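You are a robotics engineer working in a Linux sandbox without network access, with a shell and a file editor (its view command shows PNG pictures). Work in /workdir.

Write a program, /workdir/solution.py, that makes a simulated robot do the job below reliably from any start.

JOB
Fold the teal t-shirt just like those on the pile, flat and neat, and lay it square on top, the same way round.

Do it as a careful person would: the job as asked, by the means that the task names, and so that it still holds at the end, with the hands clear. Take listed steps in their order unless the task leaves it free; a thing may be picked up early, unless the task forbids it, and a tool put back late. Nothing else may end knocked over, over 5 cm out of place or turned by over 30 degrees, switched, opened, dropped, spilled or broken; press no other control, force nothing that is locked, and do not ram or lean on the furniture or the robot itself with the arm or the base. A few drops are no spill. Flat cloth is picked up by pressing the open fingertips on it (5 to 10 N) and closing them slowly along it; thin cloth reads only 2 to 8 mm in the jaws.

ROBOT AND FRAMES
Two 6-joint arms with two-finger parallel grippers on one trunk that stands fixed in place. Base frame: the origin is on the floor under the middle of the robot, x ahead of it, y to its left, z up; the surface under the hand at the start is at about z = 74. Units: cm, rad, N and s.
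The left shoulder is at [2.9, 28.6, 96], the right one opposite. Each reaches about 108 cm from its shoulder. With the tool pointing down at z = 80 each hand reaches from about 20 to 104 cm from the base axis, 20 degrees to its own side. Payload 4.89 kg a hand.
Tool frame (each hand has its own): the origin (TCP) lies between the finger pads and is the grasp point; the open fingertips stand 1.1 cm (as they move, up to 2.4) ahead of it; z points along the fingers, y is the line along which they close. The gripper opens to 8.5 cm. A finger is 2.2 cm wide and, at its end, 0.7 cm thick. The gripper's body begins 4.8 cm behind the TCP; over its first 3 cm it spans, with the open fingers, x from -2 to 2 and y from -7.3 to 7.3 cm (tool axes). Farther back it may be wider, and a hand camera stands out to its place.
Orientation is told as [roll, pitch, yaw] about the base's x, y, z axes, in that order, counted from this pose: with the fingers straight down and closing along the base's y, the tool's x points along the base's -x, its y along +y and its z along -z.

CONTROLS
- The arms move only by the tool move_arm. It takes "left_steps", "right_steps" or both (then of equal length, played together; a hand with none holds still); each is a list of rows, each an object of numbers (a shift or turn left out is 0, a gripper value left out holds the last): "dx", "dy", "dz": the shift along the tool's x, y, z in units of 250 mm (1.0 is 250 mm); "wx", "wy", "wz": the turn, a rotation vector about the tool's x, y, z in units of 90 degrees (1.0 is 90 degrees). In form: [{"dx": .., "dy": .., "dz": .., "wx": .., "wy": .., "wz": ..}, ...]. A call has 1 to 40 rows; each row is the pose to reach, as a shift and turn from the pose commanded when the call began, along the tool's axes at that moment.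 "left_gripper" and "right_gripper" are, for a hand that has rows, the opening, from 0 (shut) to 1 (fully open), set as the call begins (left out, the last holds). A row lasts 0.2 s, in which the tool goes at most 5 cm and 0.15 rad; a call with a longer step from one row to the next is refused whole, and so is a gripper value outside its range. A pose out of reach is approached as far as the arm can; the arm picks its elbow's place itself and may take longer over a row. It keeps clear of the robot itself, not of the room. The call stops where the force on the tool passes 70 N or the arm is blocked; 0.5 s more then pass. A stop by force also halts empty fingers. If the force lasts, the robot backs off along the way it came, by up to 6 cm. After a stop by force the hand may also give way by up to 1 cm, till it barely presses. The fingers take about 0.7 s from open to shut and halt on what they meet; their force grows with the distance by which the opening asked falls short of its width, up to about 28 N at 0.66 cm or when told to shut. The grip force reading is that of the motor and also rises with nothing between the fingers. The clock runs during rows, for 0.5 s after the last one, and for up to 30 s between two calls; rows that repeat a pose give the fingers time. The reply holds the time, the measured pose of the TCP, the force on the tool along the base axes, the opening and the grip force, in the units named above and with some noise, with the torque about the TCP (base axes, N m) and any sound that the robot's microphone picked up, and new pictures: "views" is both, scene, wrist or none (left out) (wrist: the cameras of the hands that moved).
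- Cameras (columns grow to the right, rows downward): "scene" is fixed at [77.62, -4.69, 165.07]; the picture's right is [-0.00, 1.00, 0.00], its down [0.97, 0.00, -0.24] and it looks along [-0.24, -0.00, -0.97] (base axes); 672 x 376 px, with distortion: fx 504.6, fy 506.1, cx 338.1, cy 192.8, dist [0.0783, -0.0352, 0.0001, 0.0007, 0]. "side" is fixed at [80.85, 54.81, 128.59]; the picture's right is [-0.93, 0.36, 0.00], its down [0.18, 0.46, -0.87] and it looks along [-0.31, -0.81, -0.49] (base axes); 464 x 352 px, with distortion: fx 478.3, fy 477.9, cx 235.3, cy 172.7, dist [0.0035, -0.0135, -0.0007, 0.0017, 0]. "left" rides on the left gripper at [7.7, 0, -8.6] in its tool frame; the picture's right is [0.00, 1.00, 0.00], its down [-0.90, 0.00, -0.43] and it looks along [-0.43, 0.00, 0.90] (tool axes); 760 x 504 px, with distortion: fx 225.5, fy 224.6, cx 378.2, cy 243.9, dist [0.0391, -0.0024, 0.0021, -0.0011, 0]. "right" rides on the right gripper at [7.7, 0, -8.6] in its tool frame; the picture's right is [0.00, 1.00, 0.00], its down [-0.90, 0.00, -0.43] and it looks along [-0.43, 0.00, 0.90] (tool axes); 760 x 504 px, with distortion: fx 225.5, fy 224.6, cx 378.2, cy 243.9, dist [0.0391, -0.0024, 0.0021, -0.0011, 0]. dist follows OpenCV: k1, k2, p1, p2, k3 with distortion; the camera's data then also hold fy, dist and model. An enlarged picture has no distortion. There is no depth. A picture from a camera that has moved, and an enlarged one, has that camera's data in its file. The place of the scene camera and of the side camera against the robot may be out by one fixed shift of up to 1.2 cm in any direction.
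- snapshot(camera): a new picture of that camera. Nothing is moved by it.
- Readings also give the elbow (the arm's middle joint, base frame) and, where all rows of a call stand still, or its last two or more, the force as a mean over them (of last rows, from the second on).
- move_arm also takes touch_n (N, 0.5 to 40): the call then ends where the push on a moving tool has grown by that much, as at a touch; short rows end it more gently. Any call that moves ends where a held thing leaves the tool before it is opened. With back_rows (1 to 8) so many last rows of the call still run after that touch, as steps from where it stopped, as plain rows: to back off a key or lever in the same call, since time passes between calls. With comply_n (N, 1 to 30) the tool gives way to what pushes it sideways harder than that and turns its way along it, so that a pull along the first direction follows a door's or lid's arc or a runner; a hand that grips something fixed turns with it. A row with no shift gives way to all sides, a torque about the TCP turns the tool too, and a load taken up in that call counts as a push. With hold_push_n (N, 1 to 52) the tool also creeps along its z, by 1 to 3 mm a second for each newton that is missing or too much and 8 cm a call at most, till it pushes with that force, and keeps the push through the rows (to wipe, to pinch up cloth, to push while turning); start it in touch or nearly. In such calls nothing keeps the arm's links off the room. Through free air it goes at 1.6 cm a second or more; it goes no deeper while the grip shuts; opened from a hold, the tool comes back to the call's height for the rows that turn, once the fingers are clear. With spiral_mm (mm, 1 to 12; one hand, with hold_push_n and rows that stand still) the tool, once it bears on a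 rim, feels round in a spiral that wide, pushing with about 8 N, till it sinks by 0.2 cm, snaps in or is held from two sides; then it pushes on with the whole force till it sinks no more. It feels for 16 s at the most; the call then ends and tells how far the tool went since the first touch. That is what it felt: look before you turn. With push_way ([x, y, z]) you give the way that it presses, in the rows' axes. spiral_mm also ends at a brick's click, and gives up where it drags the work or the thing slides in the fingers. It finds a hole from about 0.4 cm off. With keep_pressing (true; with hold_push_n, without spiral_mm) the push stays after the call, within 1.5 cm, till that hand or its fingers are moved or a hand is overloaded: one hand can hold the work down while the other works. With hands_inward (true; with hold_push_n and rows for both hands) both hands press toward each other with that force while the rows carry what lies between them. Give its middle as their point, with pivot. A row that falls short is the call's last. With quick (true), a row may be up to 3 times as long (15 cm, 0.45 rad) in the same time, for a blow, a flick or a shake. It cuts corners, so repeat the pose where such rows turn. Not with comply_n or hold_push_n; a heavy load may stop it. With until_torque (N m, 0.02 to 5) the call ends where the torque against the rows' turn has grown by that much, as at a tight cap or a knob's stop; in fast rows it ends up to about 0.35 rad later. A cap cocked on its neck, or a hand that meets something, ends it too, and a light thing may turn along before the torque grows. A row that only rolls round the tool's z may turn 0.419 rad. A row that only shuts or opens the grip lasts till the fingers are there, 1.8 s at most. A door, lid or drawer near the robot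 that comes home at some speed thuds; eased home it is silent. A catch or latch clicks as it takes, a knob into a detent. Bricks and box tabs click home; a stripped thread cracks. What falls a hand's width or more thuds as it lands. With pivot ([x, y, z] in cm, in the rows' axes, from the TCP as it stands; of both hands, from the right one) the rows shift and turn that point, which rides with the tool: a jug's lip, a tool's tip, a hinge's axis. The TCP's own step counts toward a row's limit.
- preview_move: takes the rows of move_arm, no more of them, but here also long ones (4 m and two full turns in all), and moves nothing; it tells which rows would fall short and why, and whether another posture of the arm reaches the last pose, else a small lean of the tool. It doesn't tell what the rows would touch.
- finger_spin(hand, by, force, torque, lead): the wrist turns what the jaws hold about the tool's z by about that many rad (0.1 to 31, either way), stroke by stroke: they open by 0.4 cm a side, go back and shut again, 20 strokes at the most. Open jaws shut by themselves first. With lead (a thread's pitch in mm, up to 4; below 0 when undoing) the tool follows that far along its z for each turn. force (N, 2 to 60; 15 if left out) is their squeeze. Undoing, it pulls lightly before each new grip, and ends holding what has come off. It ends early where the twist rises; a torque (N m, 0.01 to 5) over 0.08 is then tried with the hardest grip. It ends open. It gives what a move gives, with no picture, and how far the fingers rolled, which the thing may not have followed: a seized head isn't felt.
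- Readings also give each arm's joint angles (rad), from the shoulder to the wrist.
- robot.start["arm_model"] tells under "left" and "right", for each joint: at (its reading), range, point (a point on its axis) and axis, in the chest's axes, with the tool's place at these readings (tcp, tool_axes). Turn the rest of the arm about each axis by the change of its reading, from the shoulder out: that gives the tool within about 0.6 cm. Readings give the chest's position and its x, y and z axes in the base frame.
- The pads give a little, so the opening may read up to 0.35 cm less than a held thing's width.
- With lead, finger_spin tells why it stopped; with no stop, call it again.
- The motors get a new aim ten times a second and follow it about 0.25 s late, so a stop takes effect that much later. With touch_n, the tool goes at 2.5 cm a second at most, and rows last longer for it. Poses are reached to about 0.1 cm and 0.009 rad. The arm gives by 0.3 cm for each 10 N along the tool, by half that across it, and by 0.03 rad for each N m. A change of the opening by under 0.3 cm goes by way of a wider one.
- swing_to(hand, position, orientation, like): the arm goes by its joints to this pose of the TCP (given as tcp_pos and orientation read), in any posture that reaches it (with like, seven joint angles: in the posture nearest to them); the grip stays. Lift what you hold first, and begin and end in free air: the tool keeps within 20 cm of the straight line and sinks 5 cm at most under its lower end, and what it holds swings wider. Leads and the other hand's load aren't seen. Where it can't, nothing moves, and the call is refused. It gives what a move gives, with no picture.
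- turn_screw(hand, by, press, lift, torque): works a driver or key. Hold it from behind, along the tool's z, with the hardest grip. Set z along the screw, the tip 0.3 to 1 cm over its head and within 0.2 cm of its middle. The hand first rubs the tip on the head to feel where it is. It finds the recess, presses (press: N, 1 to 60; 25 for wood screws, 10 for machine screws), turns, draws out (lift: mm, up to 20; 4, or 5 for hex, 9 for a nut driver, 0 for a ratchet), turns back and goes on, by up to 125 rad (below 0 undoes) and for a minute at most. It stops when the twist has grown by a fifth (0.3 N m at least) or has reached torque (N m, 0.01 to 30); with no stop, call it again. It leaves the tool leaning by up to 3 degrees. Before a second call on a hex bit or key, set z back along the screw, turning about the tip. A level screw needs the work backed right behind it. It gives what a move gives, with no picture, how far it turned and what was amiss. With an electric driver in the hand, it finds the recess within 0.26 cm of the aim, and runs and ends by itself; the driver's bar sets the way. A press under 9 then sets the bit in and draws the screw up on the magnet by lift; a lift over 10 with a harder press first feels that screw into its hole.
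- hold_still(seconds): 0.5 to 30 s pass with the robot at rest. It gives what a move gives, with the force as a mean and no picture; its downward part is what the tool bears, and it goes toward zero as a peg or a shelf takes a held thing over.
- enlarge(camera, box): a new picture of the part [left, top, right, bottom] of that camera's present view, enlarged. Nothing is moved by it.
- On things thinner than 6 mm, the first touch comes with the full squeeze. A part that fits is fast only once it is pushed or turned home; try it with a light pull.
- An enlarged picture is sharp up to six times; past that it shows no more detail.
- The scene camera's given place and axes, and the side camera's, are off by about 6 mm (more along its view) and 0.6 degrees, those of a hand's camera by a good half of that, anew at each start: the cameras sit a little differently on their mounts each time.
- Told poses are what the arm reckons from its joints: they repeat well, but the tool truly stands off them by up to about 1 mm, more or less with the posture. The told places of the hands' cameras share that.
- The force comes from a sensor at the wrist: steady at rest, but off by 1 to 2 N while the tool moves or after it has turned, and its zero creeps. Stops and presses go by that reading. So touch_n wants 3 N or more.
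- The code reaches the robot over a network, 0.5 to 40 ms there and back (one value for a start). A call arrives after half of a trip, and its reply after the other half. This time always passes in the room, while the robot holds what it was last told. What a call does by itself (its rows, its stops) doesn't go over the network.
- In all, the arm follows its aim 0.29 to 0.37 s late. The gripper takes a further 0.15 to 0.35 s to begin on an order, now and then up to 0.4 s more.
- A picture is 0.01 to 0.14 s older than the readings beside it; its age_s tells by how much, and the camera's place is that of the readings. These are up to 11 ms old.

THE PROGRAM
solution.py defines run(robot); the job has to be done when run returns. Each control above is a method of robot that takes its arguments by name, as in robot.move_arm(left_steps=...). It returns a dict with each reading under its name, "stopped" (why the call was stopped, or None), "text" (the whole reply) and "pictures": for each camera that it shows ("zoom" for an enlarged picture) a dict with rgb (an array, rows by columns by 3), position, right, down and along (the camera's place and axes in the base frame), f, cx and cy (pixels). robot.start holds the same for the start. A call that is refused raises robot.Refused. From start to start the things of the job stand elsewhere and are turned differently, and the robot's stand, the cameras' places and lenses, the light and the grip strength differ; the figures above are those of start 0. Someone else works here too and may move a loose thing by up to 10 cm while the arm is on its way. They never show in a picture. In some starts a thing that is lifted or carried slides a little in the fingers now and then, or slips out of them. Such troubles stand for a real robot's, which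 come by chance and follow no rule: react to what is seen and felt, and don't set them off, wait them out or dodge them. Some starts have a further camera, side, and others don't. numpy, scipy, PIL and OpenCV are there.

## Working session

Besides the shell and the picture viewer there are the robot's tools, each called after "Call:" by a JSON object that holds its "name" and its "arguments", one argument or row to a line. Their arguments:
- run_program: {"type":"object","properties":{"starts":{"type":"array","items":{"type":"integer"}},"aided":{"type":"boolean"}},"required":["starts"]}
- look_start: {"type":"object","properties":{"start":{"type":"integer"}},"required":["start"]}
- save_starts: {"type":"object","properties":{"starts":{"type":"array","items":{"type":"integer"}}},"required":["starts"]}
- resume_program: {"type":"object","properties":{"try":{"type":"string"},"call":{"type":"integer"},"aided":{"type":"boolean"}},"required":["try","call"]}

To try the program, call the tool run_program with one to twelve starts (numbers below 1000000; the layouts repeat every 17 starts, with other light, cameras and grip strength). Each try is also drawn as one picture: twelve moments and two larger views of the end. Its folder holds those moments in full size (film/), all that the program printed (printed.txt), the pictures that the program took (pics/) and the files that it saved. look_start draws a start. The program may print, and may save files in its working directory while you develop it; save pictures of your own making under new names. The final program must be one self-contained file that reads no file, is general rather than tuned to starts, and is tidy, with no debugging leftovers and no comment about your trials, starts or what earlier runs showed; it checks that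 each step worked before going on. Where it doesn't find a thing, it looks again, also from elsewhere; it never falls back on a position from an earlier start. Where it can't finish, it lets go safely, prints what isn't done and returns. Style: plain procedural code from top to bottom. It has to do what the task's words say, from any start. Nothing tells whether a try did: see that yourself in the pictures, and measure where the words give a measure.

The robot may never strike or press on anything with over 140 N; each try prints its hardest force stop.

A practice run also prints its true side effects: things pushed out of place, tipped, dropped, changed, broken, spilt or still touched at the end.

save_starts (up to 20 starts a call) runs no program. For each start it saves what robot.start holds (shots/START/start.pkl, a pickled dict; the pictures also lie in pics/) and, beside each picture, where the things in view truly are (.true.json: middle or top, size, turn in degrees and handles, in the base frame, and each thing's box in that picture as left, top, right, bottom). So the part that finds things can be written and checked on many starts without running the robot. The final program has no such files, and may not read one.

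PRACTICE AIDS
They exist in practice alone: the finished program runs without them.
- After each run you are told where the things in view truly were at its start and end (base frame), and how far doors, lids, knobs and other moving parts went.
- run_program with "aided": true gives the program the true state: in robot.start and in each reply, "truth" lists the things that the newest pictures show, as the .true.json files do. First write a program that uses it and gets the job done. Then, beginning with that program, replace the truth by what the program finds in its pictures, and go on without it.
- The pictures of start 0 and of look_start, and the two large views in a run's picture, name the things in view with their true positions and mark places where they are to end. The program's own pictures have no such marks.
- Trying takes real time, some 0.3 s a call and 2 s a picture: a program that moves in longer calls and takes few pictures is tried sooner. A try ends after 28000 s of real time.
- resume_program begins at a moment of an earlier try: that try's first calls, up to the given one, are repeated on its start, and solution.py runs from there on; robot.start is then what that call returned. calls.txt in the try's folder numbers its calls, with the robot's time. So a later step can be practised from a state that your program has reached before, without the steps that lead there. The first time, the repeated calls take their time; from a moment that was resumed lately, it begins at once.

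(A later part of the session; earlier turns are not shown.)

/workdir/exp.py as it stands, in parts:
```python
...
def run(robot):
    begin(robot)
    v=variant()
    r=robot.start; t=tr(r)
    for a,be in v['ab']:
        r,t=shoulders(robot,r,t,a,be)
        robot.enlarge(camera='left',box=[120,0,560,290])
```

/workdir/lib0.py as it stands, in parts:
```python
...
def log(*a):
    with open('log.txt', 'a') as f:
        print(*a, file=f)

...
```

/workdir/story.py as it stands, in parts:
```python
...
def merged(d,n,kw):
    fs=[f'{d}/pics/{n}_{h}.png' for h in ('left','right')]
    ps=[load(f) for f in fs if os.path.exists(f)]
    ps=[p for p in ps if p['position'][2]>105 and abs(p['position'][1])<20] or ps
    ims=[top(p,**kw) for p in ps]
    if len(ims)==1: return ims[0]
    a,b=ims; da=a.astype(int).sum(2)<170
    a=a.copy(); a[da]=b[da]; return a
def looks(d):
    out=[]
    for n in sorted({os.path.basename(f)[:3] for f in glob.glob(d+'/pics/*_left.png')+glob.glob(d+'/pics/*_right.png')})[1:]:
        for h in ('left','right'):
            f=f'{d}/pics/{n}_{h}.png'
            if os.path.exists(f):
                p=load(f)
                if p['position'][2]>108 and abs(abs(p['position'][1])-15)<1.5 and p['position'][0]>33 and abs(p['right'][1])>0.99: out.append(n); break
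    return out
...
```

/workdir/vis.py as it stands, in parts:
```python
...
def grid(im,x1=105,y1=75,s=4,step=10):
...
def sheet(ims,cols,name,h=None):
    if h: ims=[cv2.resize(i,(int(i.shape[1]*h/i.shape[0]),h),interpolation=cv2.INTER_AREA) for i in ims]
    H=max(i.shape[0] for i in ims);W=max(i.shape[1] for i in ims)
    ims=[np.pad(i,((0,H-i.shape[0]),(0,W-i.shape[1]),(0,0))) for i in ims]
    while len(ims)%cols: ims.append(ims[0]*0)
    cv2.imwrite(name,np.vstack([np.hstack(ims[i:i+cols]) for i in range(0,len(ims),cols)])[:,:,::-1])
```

```bash
cd /workdir; cat vis.py; python3 story.py 005 0,1,2,3,4,5,6,7,8,9,10,11 3; sed -n 1,200p tmp/exp005.py
```

```text
import numpy as np, cv2, json, pickle
def load(path):
    p=json.load(open(path.replace('.png','.json'))); p={k:(np.array(v) if isinstance(v,list) else v) for k,v in p.items()}
    p['rgb']=cv2.imread(path)[:,:,::-1].copy(); return p
def project(p,P):
    d=np.asarray(P,float)-p['position']
    z=d@p['along']; zz=np.where(z>1e-3,z,np.nan)
    x=d@p['right']/zz; y=d@p['down']/zz
    k1,k2,p1,p2,k3=p.get('dist',np.zeros(5))
    r2=x*x+y*y; g=1+k1*r2+k2*r2*r2+k3*r2**3
    g=np.where(r2<(5 if p['f']<300 else 1.2),g,np.nan)
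    u=x*g+2*p1*x*y+p2*(r2+2*x*x); v=y*g+p1*(r2+2*y*y)+2*p2*x*y
    return np.stack([u*p['f']+p['cx'],v*p.get('fy',p['f'])+p['cy']],-1)
def top(p,z=74.3,x0=10,x1=105,y0=-75,y1=75,s=4):
    X,Y=np.meshgrid(x1-np.arange(int((x1-x0)*s))/s,y1-np.arange(int((y1-y0)*s))/s,indexing='ij')
    uv=np.nan_to_num(project(p,np.stack([X,Y,X*0+z],-1)),nan=-10).astype(np.float32)
    return cv2.remap(p['rgb'],uv[...,0],uv[...,1],cv2.INTER_LINEAR)
def grid(im,x1=105,y1=75,s=4,step=10):
    im=np.ascontiguousarray(im)
    for x in range(0,120,step):
        r=int((x1-x)*s); 
        if 0<=r<im.shape[0]: im[r,::4]=255; cv2.putText(im,str(x),(0,r),0,0.35,(255,0,0))
    for y in range(-80,90,step):
        c=int((y1-y)*s)
        if 0<=c<im.shape[1]: im[::4,c]=255; cv2.putText(im,str(y),(c,10),0,0.35,(255,0,0))
    return im
def sheet(ims,cols,name,h=None):
    if h: ims=[cv2.resize(i,(int(i.shape[1]*h/i.shape[0]),h),interpolation=cv2.INTER_AREA) for i in ims]
    H=max(i.shape[0] for i in ims);W=max(i.shape[1] for i in ims)
    ims=[np.pad(i,((0,H-i.shape[0]),(0,W-i.shape[1]),(0,0))) for i in ims]
    while len(ims)%cols: ims.append(ims[0]*0)
    cv2.imwrite(name,np.vstack([np.hstack(ims[i:i+cols]) for i in range(0,len(ims),cols)])[:,:,::-1])
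def unit(v):
    v=np.array(v[:2],float); return v/np.linalg.norm(v)
def along(v, near=0.0):
    "yaw with the jaws closing along v"
    a=np.arctan2(v[1],v[0])-np.pi/2
    return near+(a-near+np.pi/2)%np.pi-np.pi/2
def both(f):
    return {'left':f(1),'right':f(-1)}
SG={'left':1,'right':-1}

def foldpath(p,q,yaw,lean,hf=0.75,h0=1.0):
    p,q=np.array(p),np.array(q); d=np.linalg.norm(q-p)/2; v=unit(q-p)
    out=[]
    for t in np.linspace(0,1,9)[1:]:
        a=t*np.pi
        s=(1-np.cos(a))/2*0.5+t*0.5
        out.append(tip(p+(q-p)*s, hf*d*np.sin(a)+h0*t, yaw, -v*lean*t))
    return out

def run(robot):
    begin(robot)
    t=tr(robot.start); c=np.array(t['centre'][:2])-[74.3,-4.2]
    k=which(robot); log('k',k)
    piles=[q for q in robot.start['truth'] if q['name'].startswith('folded')]
    mode='pos' if k%4==3 else 'push'
    via(robot,{'left':[([45,36,104],ori())]})
    pinch(robot,{'right':(c+[83.0,-9.8],0)},op=6 if k%2 else 5.2)
    p=CMD['right'][0]
    via(robot,{'right':[(p+[-3,0,15],None),([44,15,124],ori(-1.4)),([41,20,120],None),([41,8,111],None),([41,-24,80],None)]})
    t=tr(via(robot,{'left':[([45,16,104],ori())]},views='wrist'))
    oc=np.array(t['own_corners']); v=unit(np.array(t['centre'])-oc[2])
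    pinch(robot,{'left':(oc[2][:2]+1.8*v,along(v,0.7))},op=4.5)
    via(robot,{h:[(CMD[h][0]+[0,-3*s,10],None),([58,16*s,114],ori())] for h,s in SG.items()})
    via(robot,{h:[([58,26*s,114],None)] for h,s in SG.items()},touch_n=3)
    w=CMD['left'][0][1]-0.4
    via(robot,both(lambda s:[([66,w*s,108],None),([54,w*s,96],None),([35,w*s,78],None)]))
    release(robot,SG)
    t=tr(look(robot))
    log('--- hem')
    oc=np.array(t['own_corners'])[:,:2]
    hl,hr=(oc[0],oc[1]) if oc[0][1]>oc[1][1] else (oc[1],oc[0])
    e=unit(hl-hr); u=np.array([-e[1],e[0]])
    if np.linalg.norm(hl-hr)<26: return
    ang=[0,0.8,np.pi/2][k%3]
    a0=np.arctan2(e[1],e[0])-np.pi/2
    ins=[(1.0,1.8),(1.3,1.3),(1.8,1.0)][k%3]
    op=3.5 if k<6 else 4.5
    pinch(robot,{'left':(hl-ins[0]*e+ins[1]*u,a0-ang),'right':(hr+ins[0]*e+ins[1]*u,a0+ang)},op=op,mode=mode)
    w=13.0
    via(robot,both(lambda s:[tip((52,w*s),18,-ang*s),tip((40,w*s),42,-ang*s)]))
    r=via(robot,both(lambda s:[tip((40,18*s),42,-ang*s)]),touch_n=3,views='wrist'); tr(r)
    w=CMD['left'][0][1]-0.5
    ln=0.5 if k%2 else 0.0
    via(robot,both(lambda s:[tip((27,w*s),41,-ang*s),tip((37,w*s),31,-ang*s),tip((64,w*s),4,-ang*s,(-ln,0)),tip((67,w*s),0.6,-ang*s,(-ln,0))]),step=4)
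    release(robot,SG,op)
    t=tr(look(robot))
    robot.enlarge(camera='left',box=[120,0,560,290])
    log('--- sides')
    oc=np.array(t['own_corners'])[:,:2]
    hm=(oc[0]+oc[1])/2; u=unit(np.array(t['neck'][:2])-hm); e=np.array([u[1],-u[0]]); e*=np.sign(e[1])
    L=np.linalg.norm(np.array(t['neck'][:2])-hm)+1.2
    P=lambda a,b: hm+a*e+b*u
    a0=along(e)
    V=k%3; F=9.0; ln=0.5 if k>=6 else 0.0
    for h,s in SG.items():
        o='right' if h=='left' else 'left'
        sl=oc[2] if (oc[2]-hm)@e*s>0 else oc[3]
        sa,sb=abs((sl-hm)@e),(sl-hm)@u
        log('sleeve',sa,sb,L)
        if V==0: pts={h:(sa-3.0,sb-4),o:(14.5,2.0)}
        if V==1: pts={h:(sa-4.0,sb-6)}
        if V==2: pts={h:(14.8,19),o:(14.5,2.0)}
        if len(pts)==1: via(robot,{o:[(CMD[o][0]+[0,0,8] if CMD[o][0][2]<90 else CMD[o][0],None),([48,-28*s,100],ori())]})
        pinch(robot,{j:(P(a*s,b),a0) for j,(a,b) in pts.items()},op=4,mode=mode)
        via(robot,{j:foldpath(P(a*s,b),P((2*F-a+0.5)*s,b),a0,ln) for j,(a,b) in pts.items()},step=3)
        release(robot,pts)
        tr(look(robot))
    if V==1:
        pinch(robot,{h:(P(14.5*s,2),a0) for h,s in SG.items()},op=3,mode=mode) if False else None
    log('--- cross')
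    a1=along(u,np.pi/2); top=22.3
    b=L-4.0
    if k%2==0:
        pts={'left':(7.5,a1),'right':(-7.5,a1-np.pi)}
        pts={h:(a,y-np.pi*SG[h]) for h,(a,y) in pts.items()}
    else:
        pts={'left':(7.8,a0),'right':(-7.8,a0)}
    if k%2==0: pts={'left':(7.8,a1),'right':(-7.8,a1-np.pi)}; pts={h:(a,y-np.pi*SG[h]) for h,(a,y) in pts.items()}
    pinch(robot,{h:(P(a,b),y) for h,(a,y) in pts.items()},op=4 if k%2==0 else 3,h=1.6)
    f=L-top
    via(robot,{h:foldpath(P(a,b),P(a,2*f-b+1.5),y,0.5,h0=1.2) for h,(a,y) in pts.items()},step=3)
    release(robot,SG,3)
    r=look(robot); t=tr(r)
    piles+=[q for q in r['truth'] if q['name'].startswith('folded')]
    log('--- carry')
    pile=max(piles,key=lambda q:q['centre'][2]); pa=np.radians(pile['yaw']+90); pu=np.array([np.cos(pa),np.sin(pa)]); pc=np.array(pile['centre'][:2])
    cs=np.array(t['corners'])[:,:2]; f=((cs-hm)@u).max(); mid=np.mean([((cs-hm)@e).max(),((cs-hm)@e).min()])
    via(robot,{'right':[([50,-25,100],ori())]})
    T=(k//2)%3
    if T==0: pinch(robot,{'left':(P(mid,f-1.6),a1)},op=6,h=2.5)
    if T==1: pinch(robot,{'left':(P(mid,f-2.6),a1)},op=8.4,h=2.5)
    if T==2:
        l=-u*0.75
        def low(b,z):
            p,R=tip(P(mid,b),z,a1,l); y=R[:,1]*np.sign(R[2,1]); return p+y*(2.5+0.6),R
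        via(robot,{'left':[low(f+2,8),low(f+1.5,0.2),low(f-3,0.1)]},grip={'left':5/8.5},step=3)
        via(robot,{'left':[CMD['left']]},grip={'left':0})
    p0=P(mid,f-1.5)
    a2=pa+np.pi/2
    via(robot,{'left':[tip(p0-u*8,12,a1,-u*0.4),tip(p0-u*15,30,a1,-u*0.4)]},step=3,views='both')
    robot.snapshot(camera='side'); robot.snapshot(camera='right')
    tr(via(robot,{'left':[tip(pc+pu*9,30,a2,pu*0.4)]},step=3,views='both',rest=2))
    via(robot,{'left':[tip(pc+pu*10,26,a2,pu*0.4),tip(pc+pu*4,20.5,a2,pu*0.5),tip(pc-pu*9.8,6.2,a2,pu*0.75)]},step=2.5)
    release(robot,['left'],4)
    p,R=CMD['left']
    via(robot,{'left':[(p-np.r_[pu*4,-1],None),(p-np.r_[pu*6,-10],None),(np.r_[pc,104],ori())]},views='both')
    tr(S)
    robot.enlarge(camera='left',box=[250,80,510,300])
```

View /workdir/tmp/a.png

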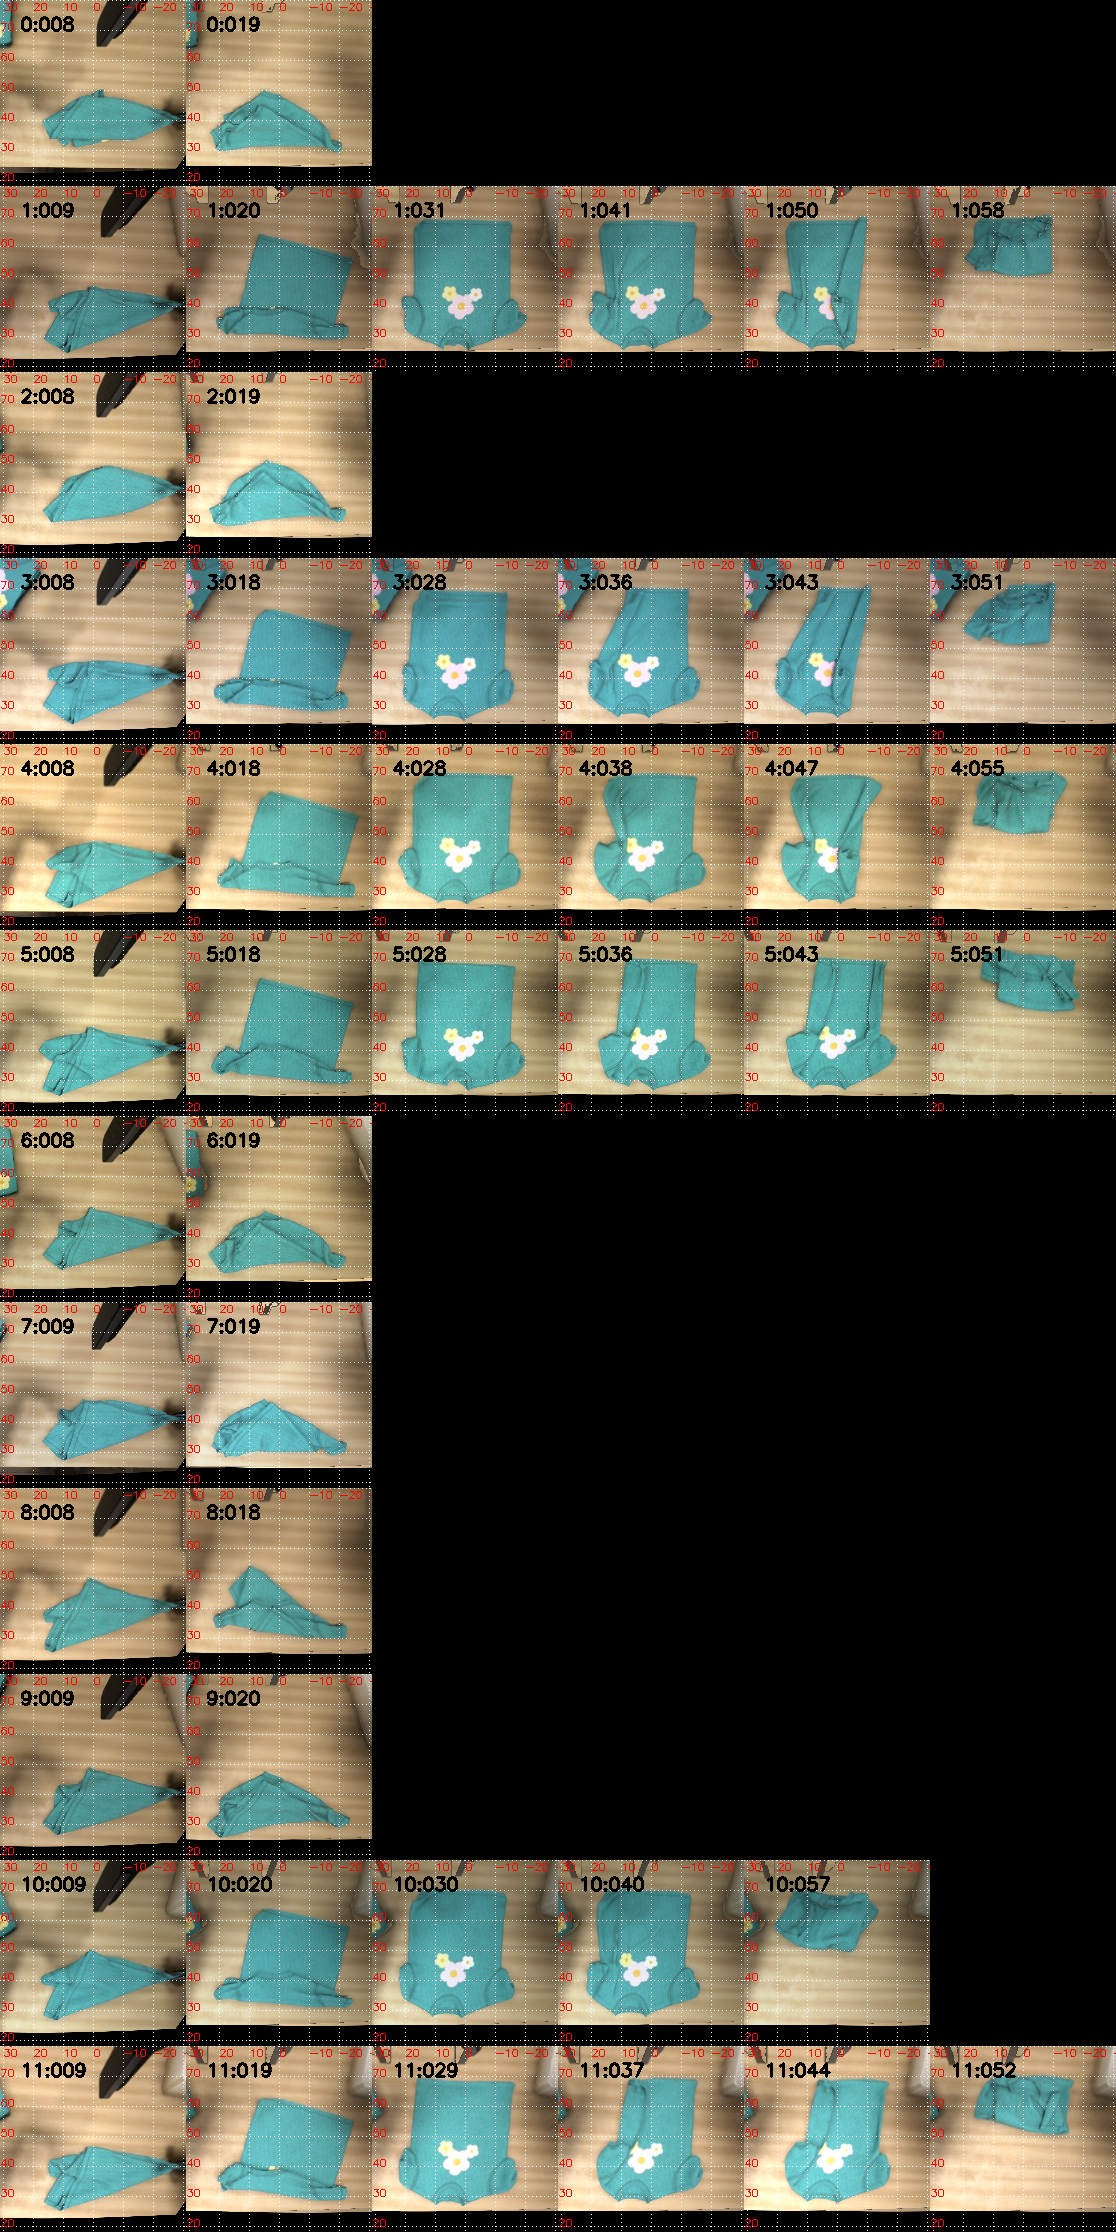

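View /workdir/start0/pics/000_scene.png

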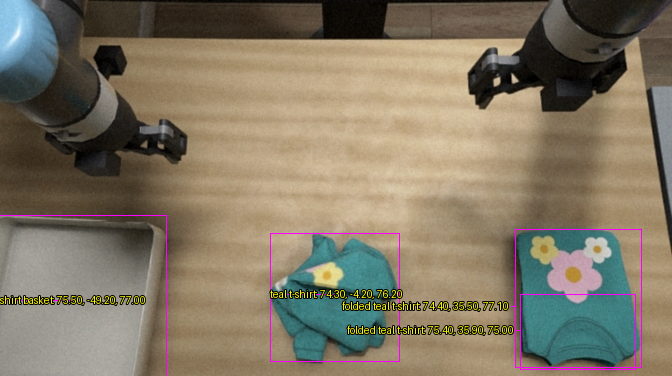

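```bash
cd /workdir; python3 story.py 006 0,1,2,3,4,5,6,7,9,10,11,12 3; cp tmp/a.png tmp/b.png; ls runs/004_start0/pics | head -40; python3 - <<'E'
import cv2,glob,numpy as np
from vis import *
ims=[]
for d in sorted(glob.glob('runs/004_*'))+sorted(glob.glob('runs/003_*')):
    fs=sorted(glob.glob(d+'/pics/*_scene.png'))[1:]
    print(d,len(fs),[f[-13:-10] for f in fs])
E
```

```text
000_left.json
000_left.png
000_right.json
000_right.png
000_scene.json
000_scene.png
000_side.json
000_side.png
010_left.json
010_left.png
010_scene.json
010_scene.png
016_left.json
016_left.png
016_right.json
016_right.png
016_scene.json
016_scene.png
017_side.json
017_side.png
021_left.json
021_left.png
021_right.json
021_right.png
021_scene.json
021_scene.png
runs/004_start0 3 ['010', '016', '021']
runs/004_start1 3 ['009', '015', '020']
runs/004_start2 3 ['009', '015', '020']
runs/004_start3 3 ['010', '016', '021']
runs/004_start4 3 ['009', '016', '021']
runs/004_start5 3 ['009', '015', '020']
runs/004_start6 1 ['010']
runs/004_start7 1 ['010']
runs/003_start0 1 ['009']
runs/003_start1 1 ['009']
runs/003_start2 1 ['009']
runs/003_start3 1 ['009']
```

View /workdir/tmp/b.png

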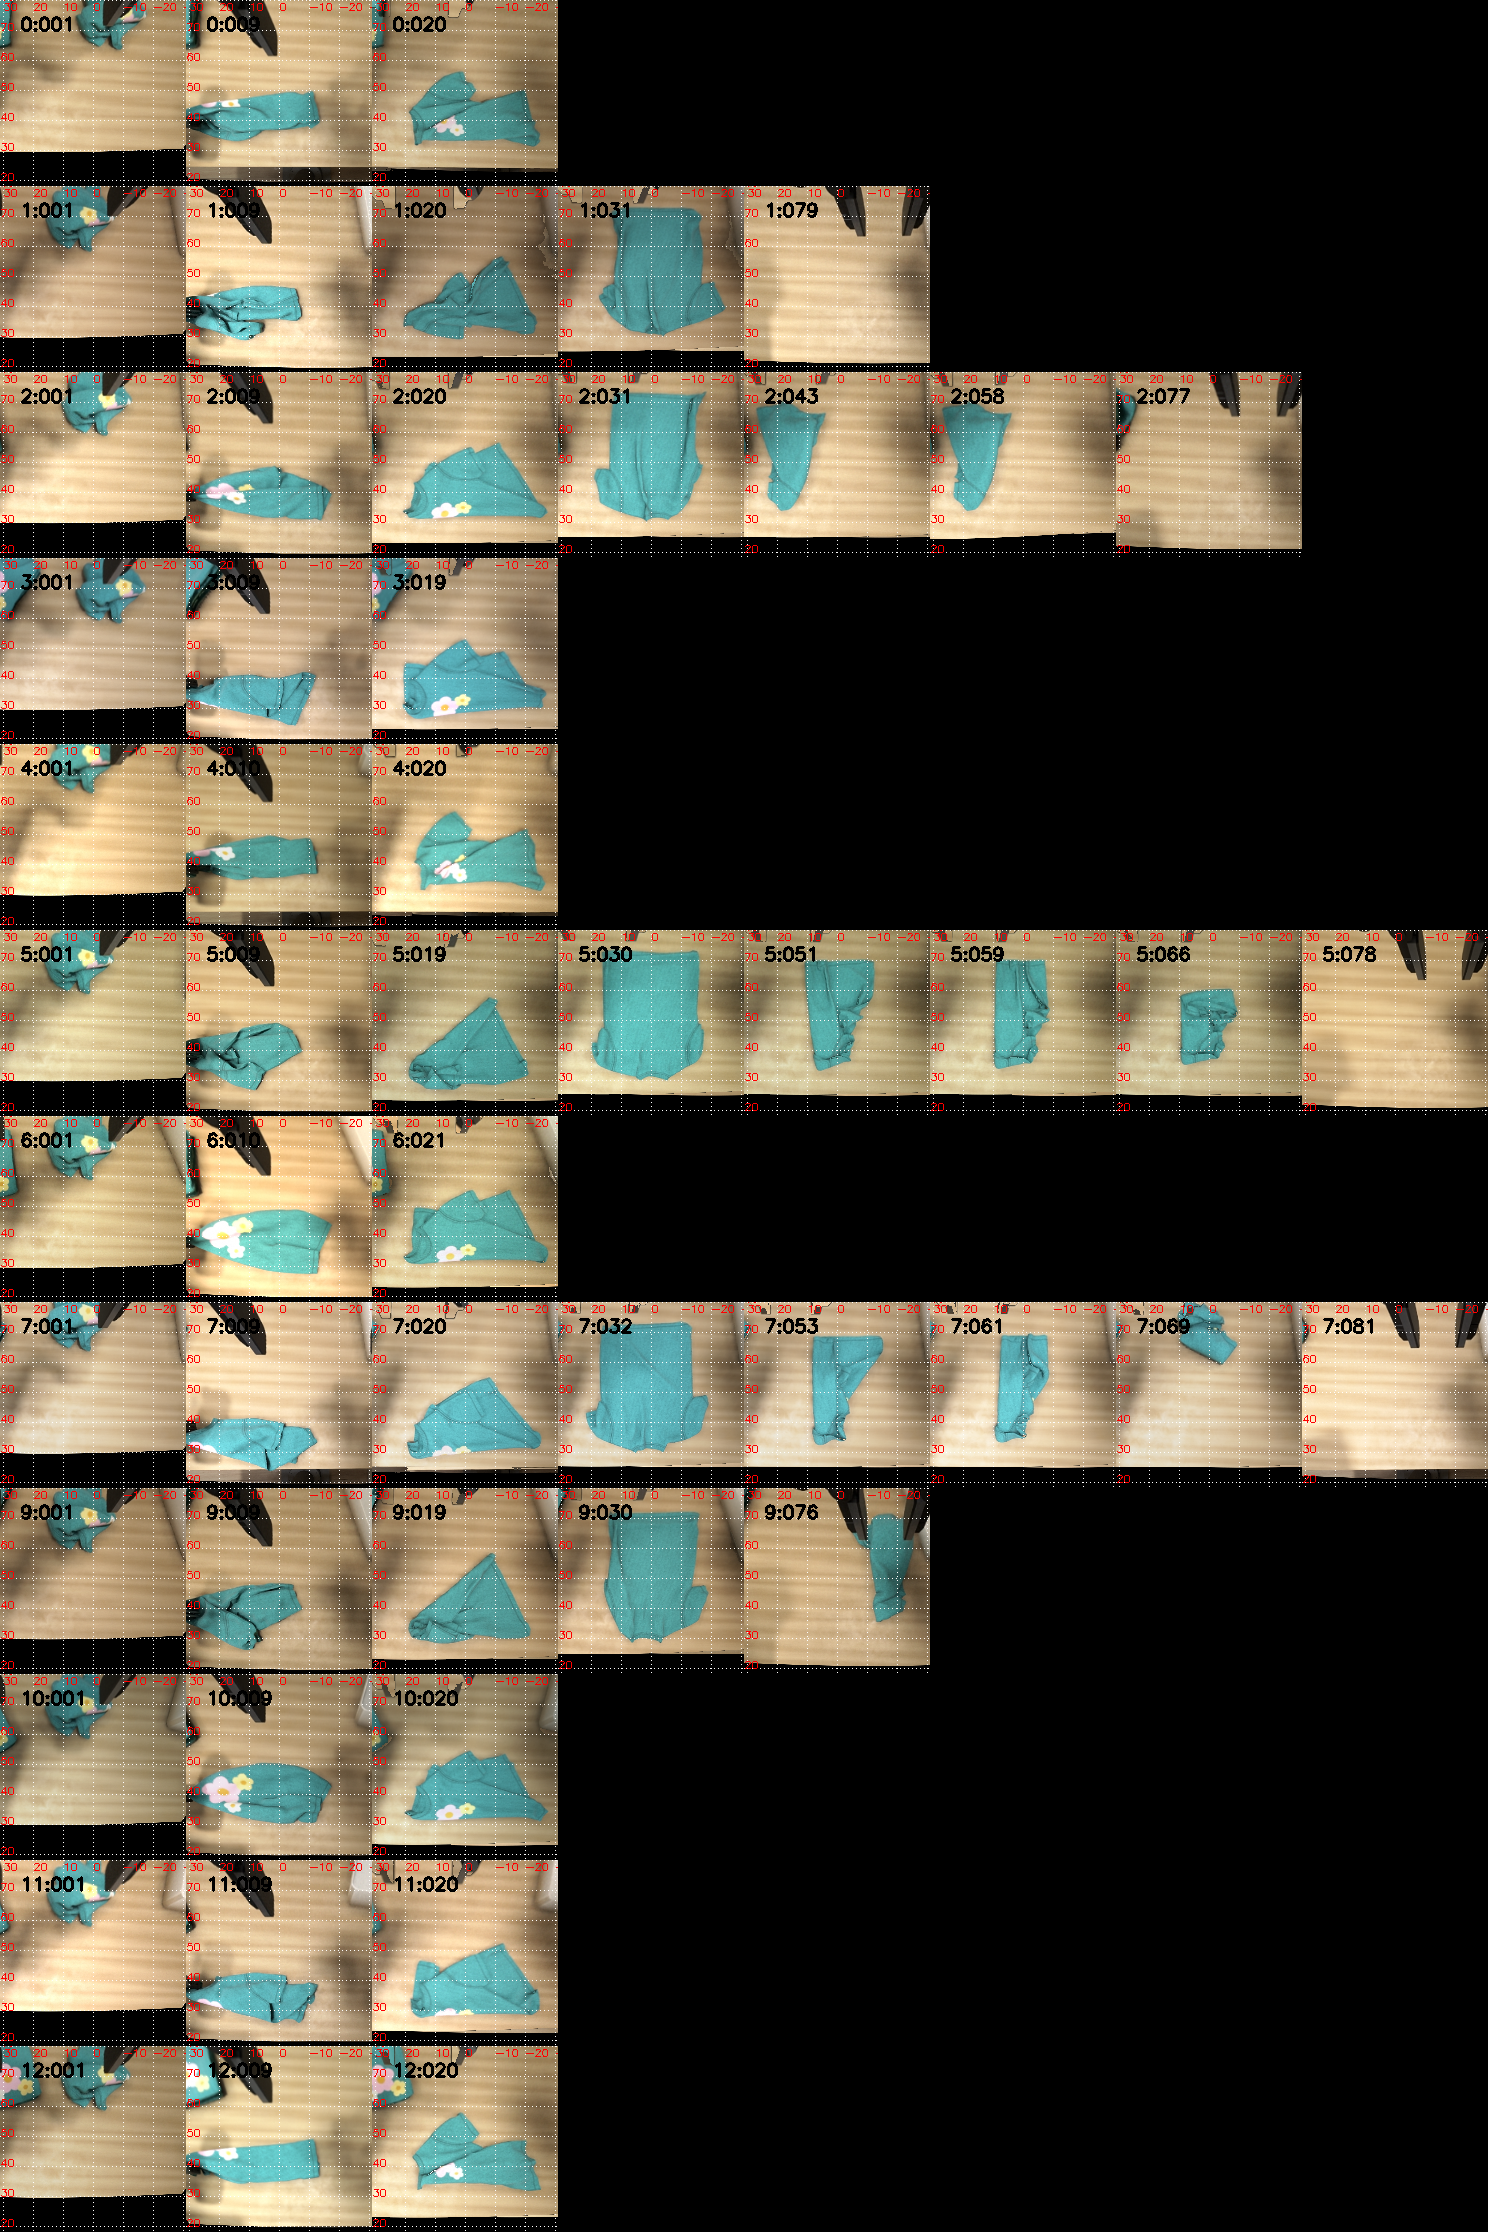

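```bash
cd /workdir; python3 - <<'E'
import cv2,glob,numpy as np,os
from vis import *
import story
ims=[]
for s in range(8):
    d=f'runs/004_start{s}'
    for n in sorted({os.path.basename(f)[:3] for f in glob.glob(d+'/pics/*_left.png')})[1:]:
        if int(n) in (15,16): continue
        im=grid(story.merged(d,n,dict(x0=18,x1=80,y0=-35,y1=35,s=4.5)),80,35,4.5); cv2.putText(im,f'{s}:{n}',(20,30),0,0.6,(0,0,0),2); ims.append(im)
sheet(ims,6,'tmp/a.png')
E
python3 - <<'E'
import os
os.chdir('/workdir')
import subprocess
print(subprocess.run('grep -h TRUE runs/004_start[0-5]/log.txt | cut -c1-260; cat runs/004_start0/log.txt | cut -c1-200; ls runs/004_start0',shell=True,capture_output=True,text=True).stdout)
E
```

```text
calls.txt
film
film.png
pics
printed.txt
solution.py
```

View /workdir/tmp/a.png

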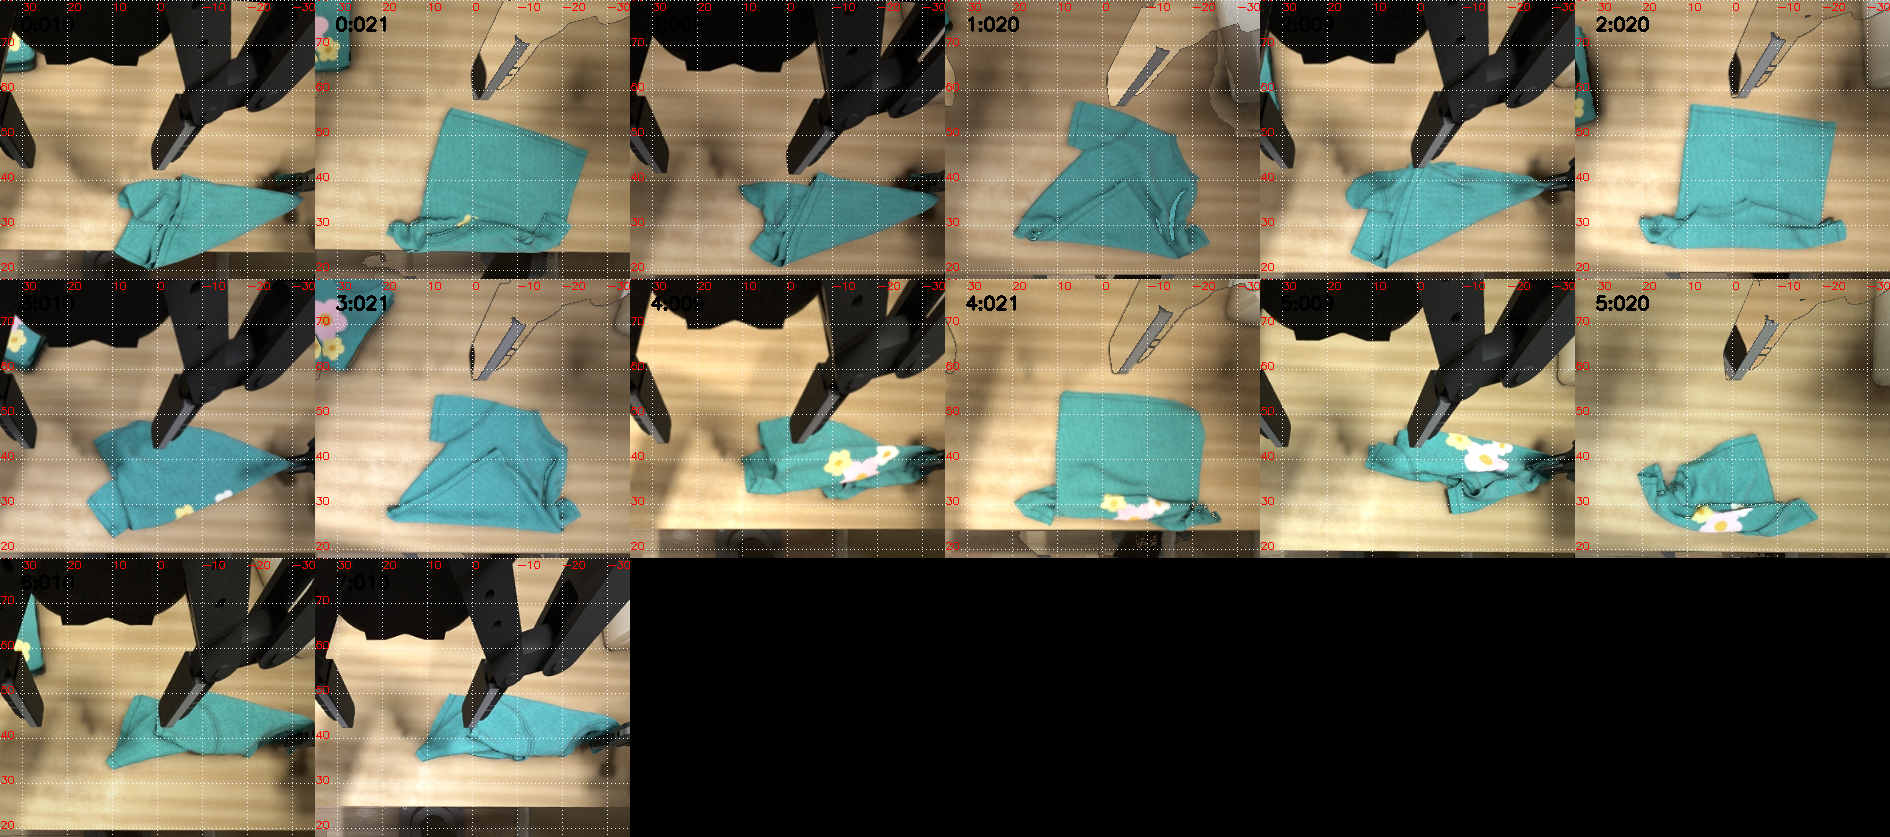

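```bash
cd /workdir; ls runs/006_start5/pics/*.png | tr '\n' ' '; python3 - <<'E'
import cv2,glob,numpy as np,os
from vis import *
ims=[]
for s in (5,7):
    fs=sorted(glob.glob(f'runs/006_start{s}/pics/*.png'))
    fs=[f for f in fs if int(os.path.basename(f)[:3])>=64]
    for f in fs:
        im=cv2.imread(f)[:,:,::-1].copy(); cv2.putText(im,f[9:].replace('pics/',''),(10,30),0,0.9,(255,0,0),2); ims.append(im)
sheet(ims,5,'tmp/a.png',h=250)
E
tail -22 runs/006_start5/log.txt | cut -c1-230
```

```text
runs/006_start5/pics/000_left.png runs/006_start5/pics/000_right.png runs/006_start5/pics/000_scene.png runs/006_start5/pics/000_side.png runs/006_start5/pics/001_left.png runs/006_start5/pics/001_right.png runs/006_start5/pics/009_right.png runs/006_start5/pics/019_left.png runs/006_start5/pics/019_right.png runs/006_start5/pics/019_scene.png runs/006_start5/pics/026_left.png runs/006_start5/pics/026_right.png runs/006_start5/pics/030_left.png runs/006_start5/pics/030_right.png runs/006_start5/pics/030_scene.png runs/006_start5/pics/031_zoom.png runs/006_start5/pics/042_left.png runs/006_start5/pics/042_right.png runs/006_start5/pics/042_scene.png runs/006_start5/pics/043_zoom.png runs/006_start5/pics/051_left.png runs/006_start5/pics/051_right.png runs/006_start5/pics/051_scene.png runs/006_start5/pics/059_left.png runs/006_start5/pics/059_right.png runs/006_start5/pics/059_scene.png runs/006_start5/pics/066_left.png runs/006_start5/pics/066_right.png runs/006_start5/pics/066_scene.png runs/006_start5/pics/072_scene.png runs/006_start5/pics/073_right.png runs/006_start5/pics/074_left.png runs/006_start5/pics/074_scene.png runs/006_start5/pics/078_left.png runs/006_start5/pics/078_right.png runs/006_start5/pics/078_scene.png runs/006_start5/pics/079_zoom.png t=113.9 real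 24  ('left', [52.08, 14.99, 115.96], [-3.1, -3.7, 1.5], 3.05, 0.0) ('right', [52.08, -15.01, 115.94], [2.5, -2.4, 0.1], 3.0, 0.1)
TRUE [50.6, 1.5, 75.3] [[69.5, 2.1, 75.4], [69.1, -1.4, 75.0], [50.2, -4.2, 76.3], [40.4, -2.3, 75.9]] [40.1, 1.6, 74.4] 0.36 78.6 [[34.5, 8.6, 75.5], [37.1, -2.7, 76.4], [69.8, -7.0, 75.0], [69.5, 8.9, 74.3]]
--- cross
t=117.4 real 8  ('left', [67.06, 8.82, 77.97], [-0.5, 0.0, 0.5], 4.05, 0.1) ('right', [68.08, -4.99, 77.97], [0.6, 0.5, 0.0], 4.0, 0.0)
t=118.3 real 11  ('left', [67.13, 8.83, 76.6], [-0.2, 1.0, 10.1], 4.08, 1.4) ('right', [68.17, -4.98, 76.54], [-0.6, -0.3, 8.0], 4.05, 0.9)
t=120.8 real 53  ('left', [67.12, 8.84, 76.76], [-1.4, 0.0, 13.0], 0.32, 22.6) ('right', [68.15, -4.88, 76.73], [-0.4, 0.7, 11.7], 0.65, 13.8)
t=123.3 real 52  ('left', [51.2, 7.71, 78.14], [1.1, -1.4, 2.3], 0.32, 23.1) ('right', [52.18, -6.19, 78.14], [0.5, 0.5, 1.4], 0.51, 22.8)
t=124.8 real 23  ('left', [51.21, 7.71, 78.14], [1.0, -1.9, 0.6], 3.0, 0.0) ('right', [52.18, -6.19, 78.14], [1.1, -0.2, 0.4], 3.05, 0.1)
t=128.6 real 22  ('left', [52.05, 14.96, 116.0], [-2.9, -4.4, 0.2], 3.0, 0.1) ('right', [52.04, -15.01, 116.0], [2.3, -2.2, 0.3], 3.05, 0.0)
TRUE [49.3, 1.3, 75.7] [[50.4, 0.8, 80.1], [50.1, -3.8, 78.5], [50.9, -4.3, 75.7], [41.8, -2.4, 75.8]] [41.3, 1.4, 74.4] 0.24 80.4 [[35.8, 8.3, 75.4], [38.6, -2.9, 76.4], [59.5, -7.4, 75.3], [57.9, 9.5, 74.8]]
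--- carry 0 1 1
t=130.4 real 2  ('right', [45.06, -25.03, 100.02], [2.2, -2.1, 0.7], 3.05, 0.0)
t=134.5 real 17  ('left', [55.91, 1.03, 77.75], [-1.5, 1.3, -0.3], 4.4, 0.7)
t=137.6 real 57  ('left', [56.97, 1.09, 76.77], [-3.1, 0.8, 3.3], 0.84, 20.8)
t=140.8 real 55  ('left', [42.9, 0.12, 105.42], [-0.2, -0.2, -0.3], 0.81, 19.8)
t=145.3 real 66  ('left', [71.06, 44.67, 105.95], [0.8, -2.4, 0.3], 0.76, 19.0)
TRUE [72.6, 45.8, 94.6] [[72.6, 43.9, 97.9], [71.3, 41.7, 95.2], [72.4, 39.7, 92.0], [70.9, 42.2, 86.2]] [75.9, 47.4, 84.6] 0.11 107.3 [[67.0, 49.2, 84.9], [70.4, 36.8, 102.3], [77.0, 39.5, 93.7], [76.9, 52.9, 85.3]]
t=149.3 real 61  ('left', [57.66, 43.97, 81.35], [2.9, -1.5, 4.7], 0.81, 19.3)
t=150.6 real 18  ('left', [57.61, 43.95, 81.25], [2.1, -1.4, 1.9], 3.0, 0.1)
t=151.9 real 13  ('left', [53.63, 43.76, 91.22], [0.8, -1.7, 0.7], 3.0, 0.0)
t=155.0 real 10  ('left', [68.38, 44.53, 107.88], [-3.2, -3.7, 0.4], 3.0, 0.1) ('right', [45.08, -15.0, 107.95], [1.2, -2.6, 0.3], 3.05, 0.0)
TRUE [68.4, 46.3, 80.2] [[65.4, 43.9, 79.7], [66.8, 43.5, 78.5], [72.2, 40.7, 80.0], [77.6, 43.0, 79.8]] [78.9, 49.0, 82.0] 0.25 85.0 [[56.3, 51.3, 81.5], [60.2, 36.8, 79.3], [78.3, 43.3, 80.6], [79.7, 54.4, 79.7]]
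```

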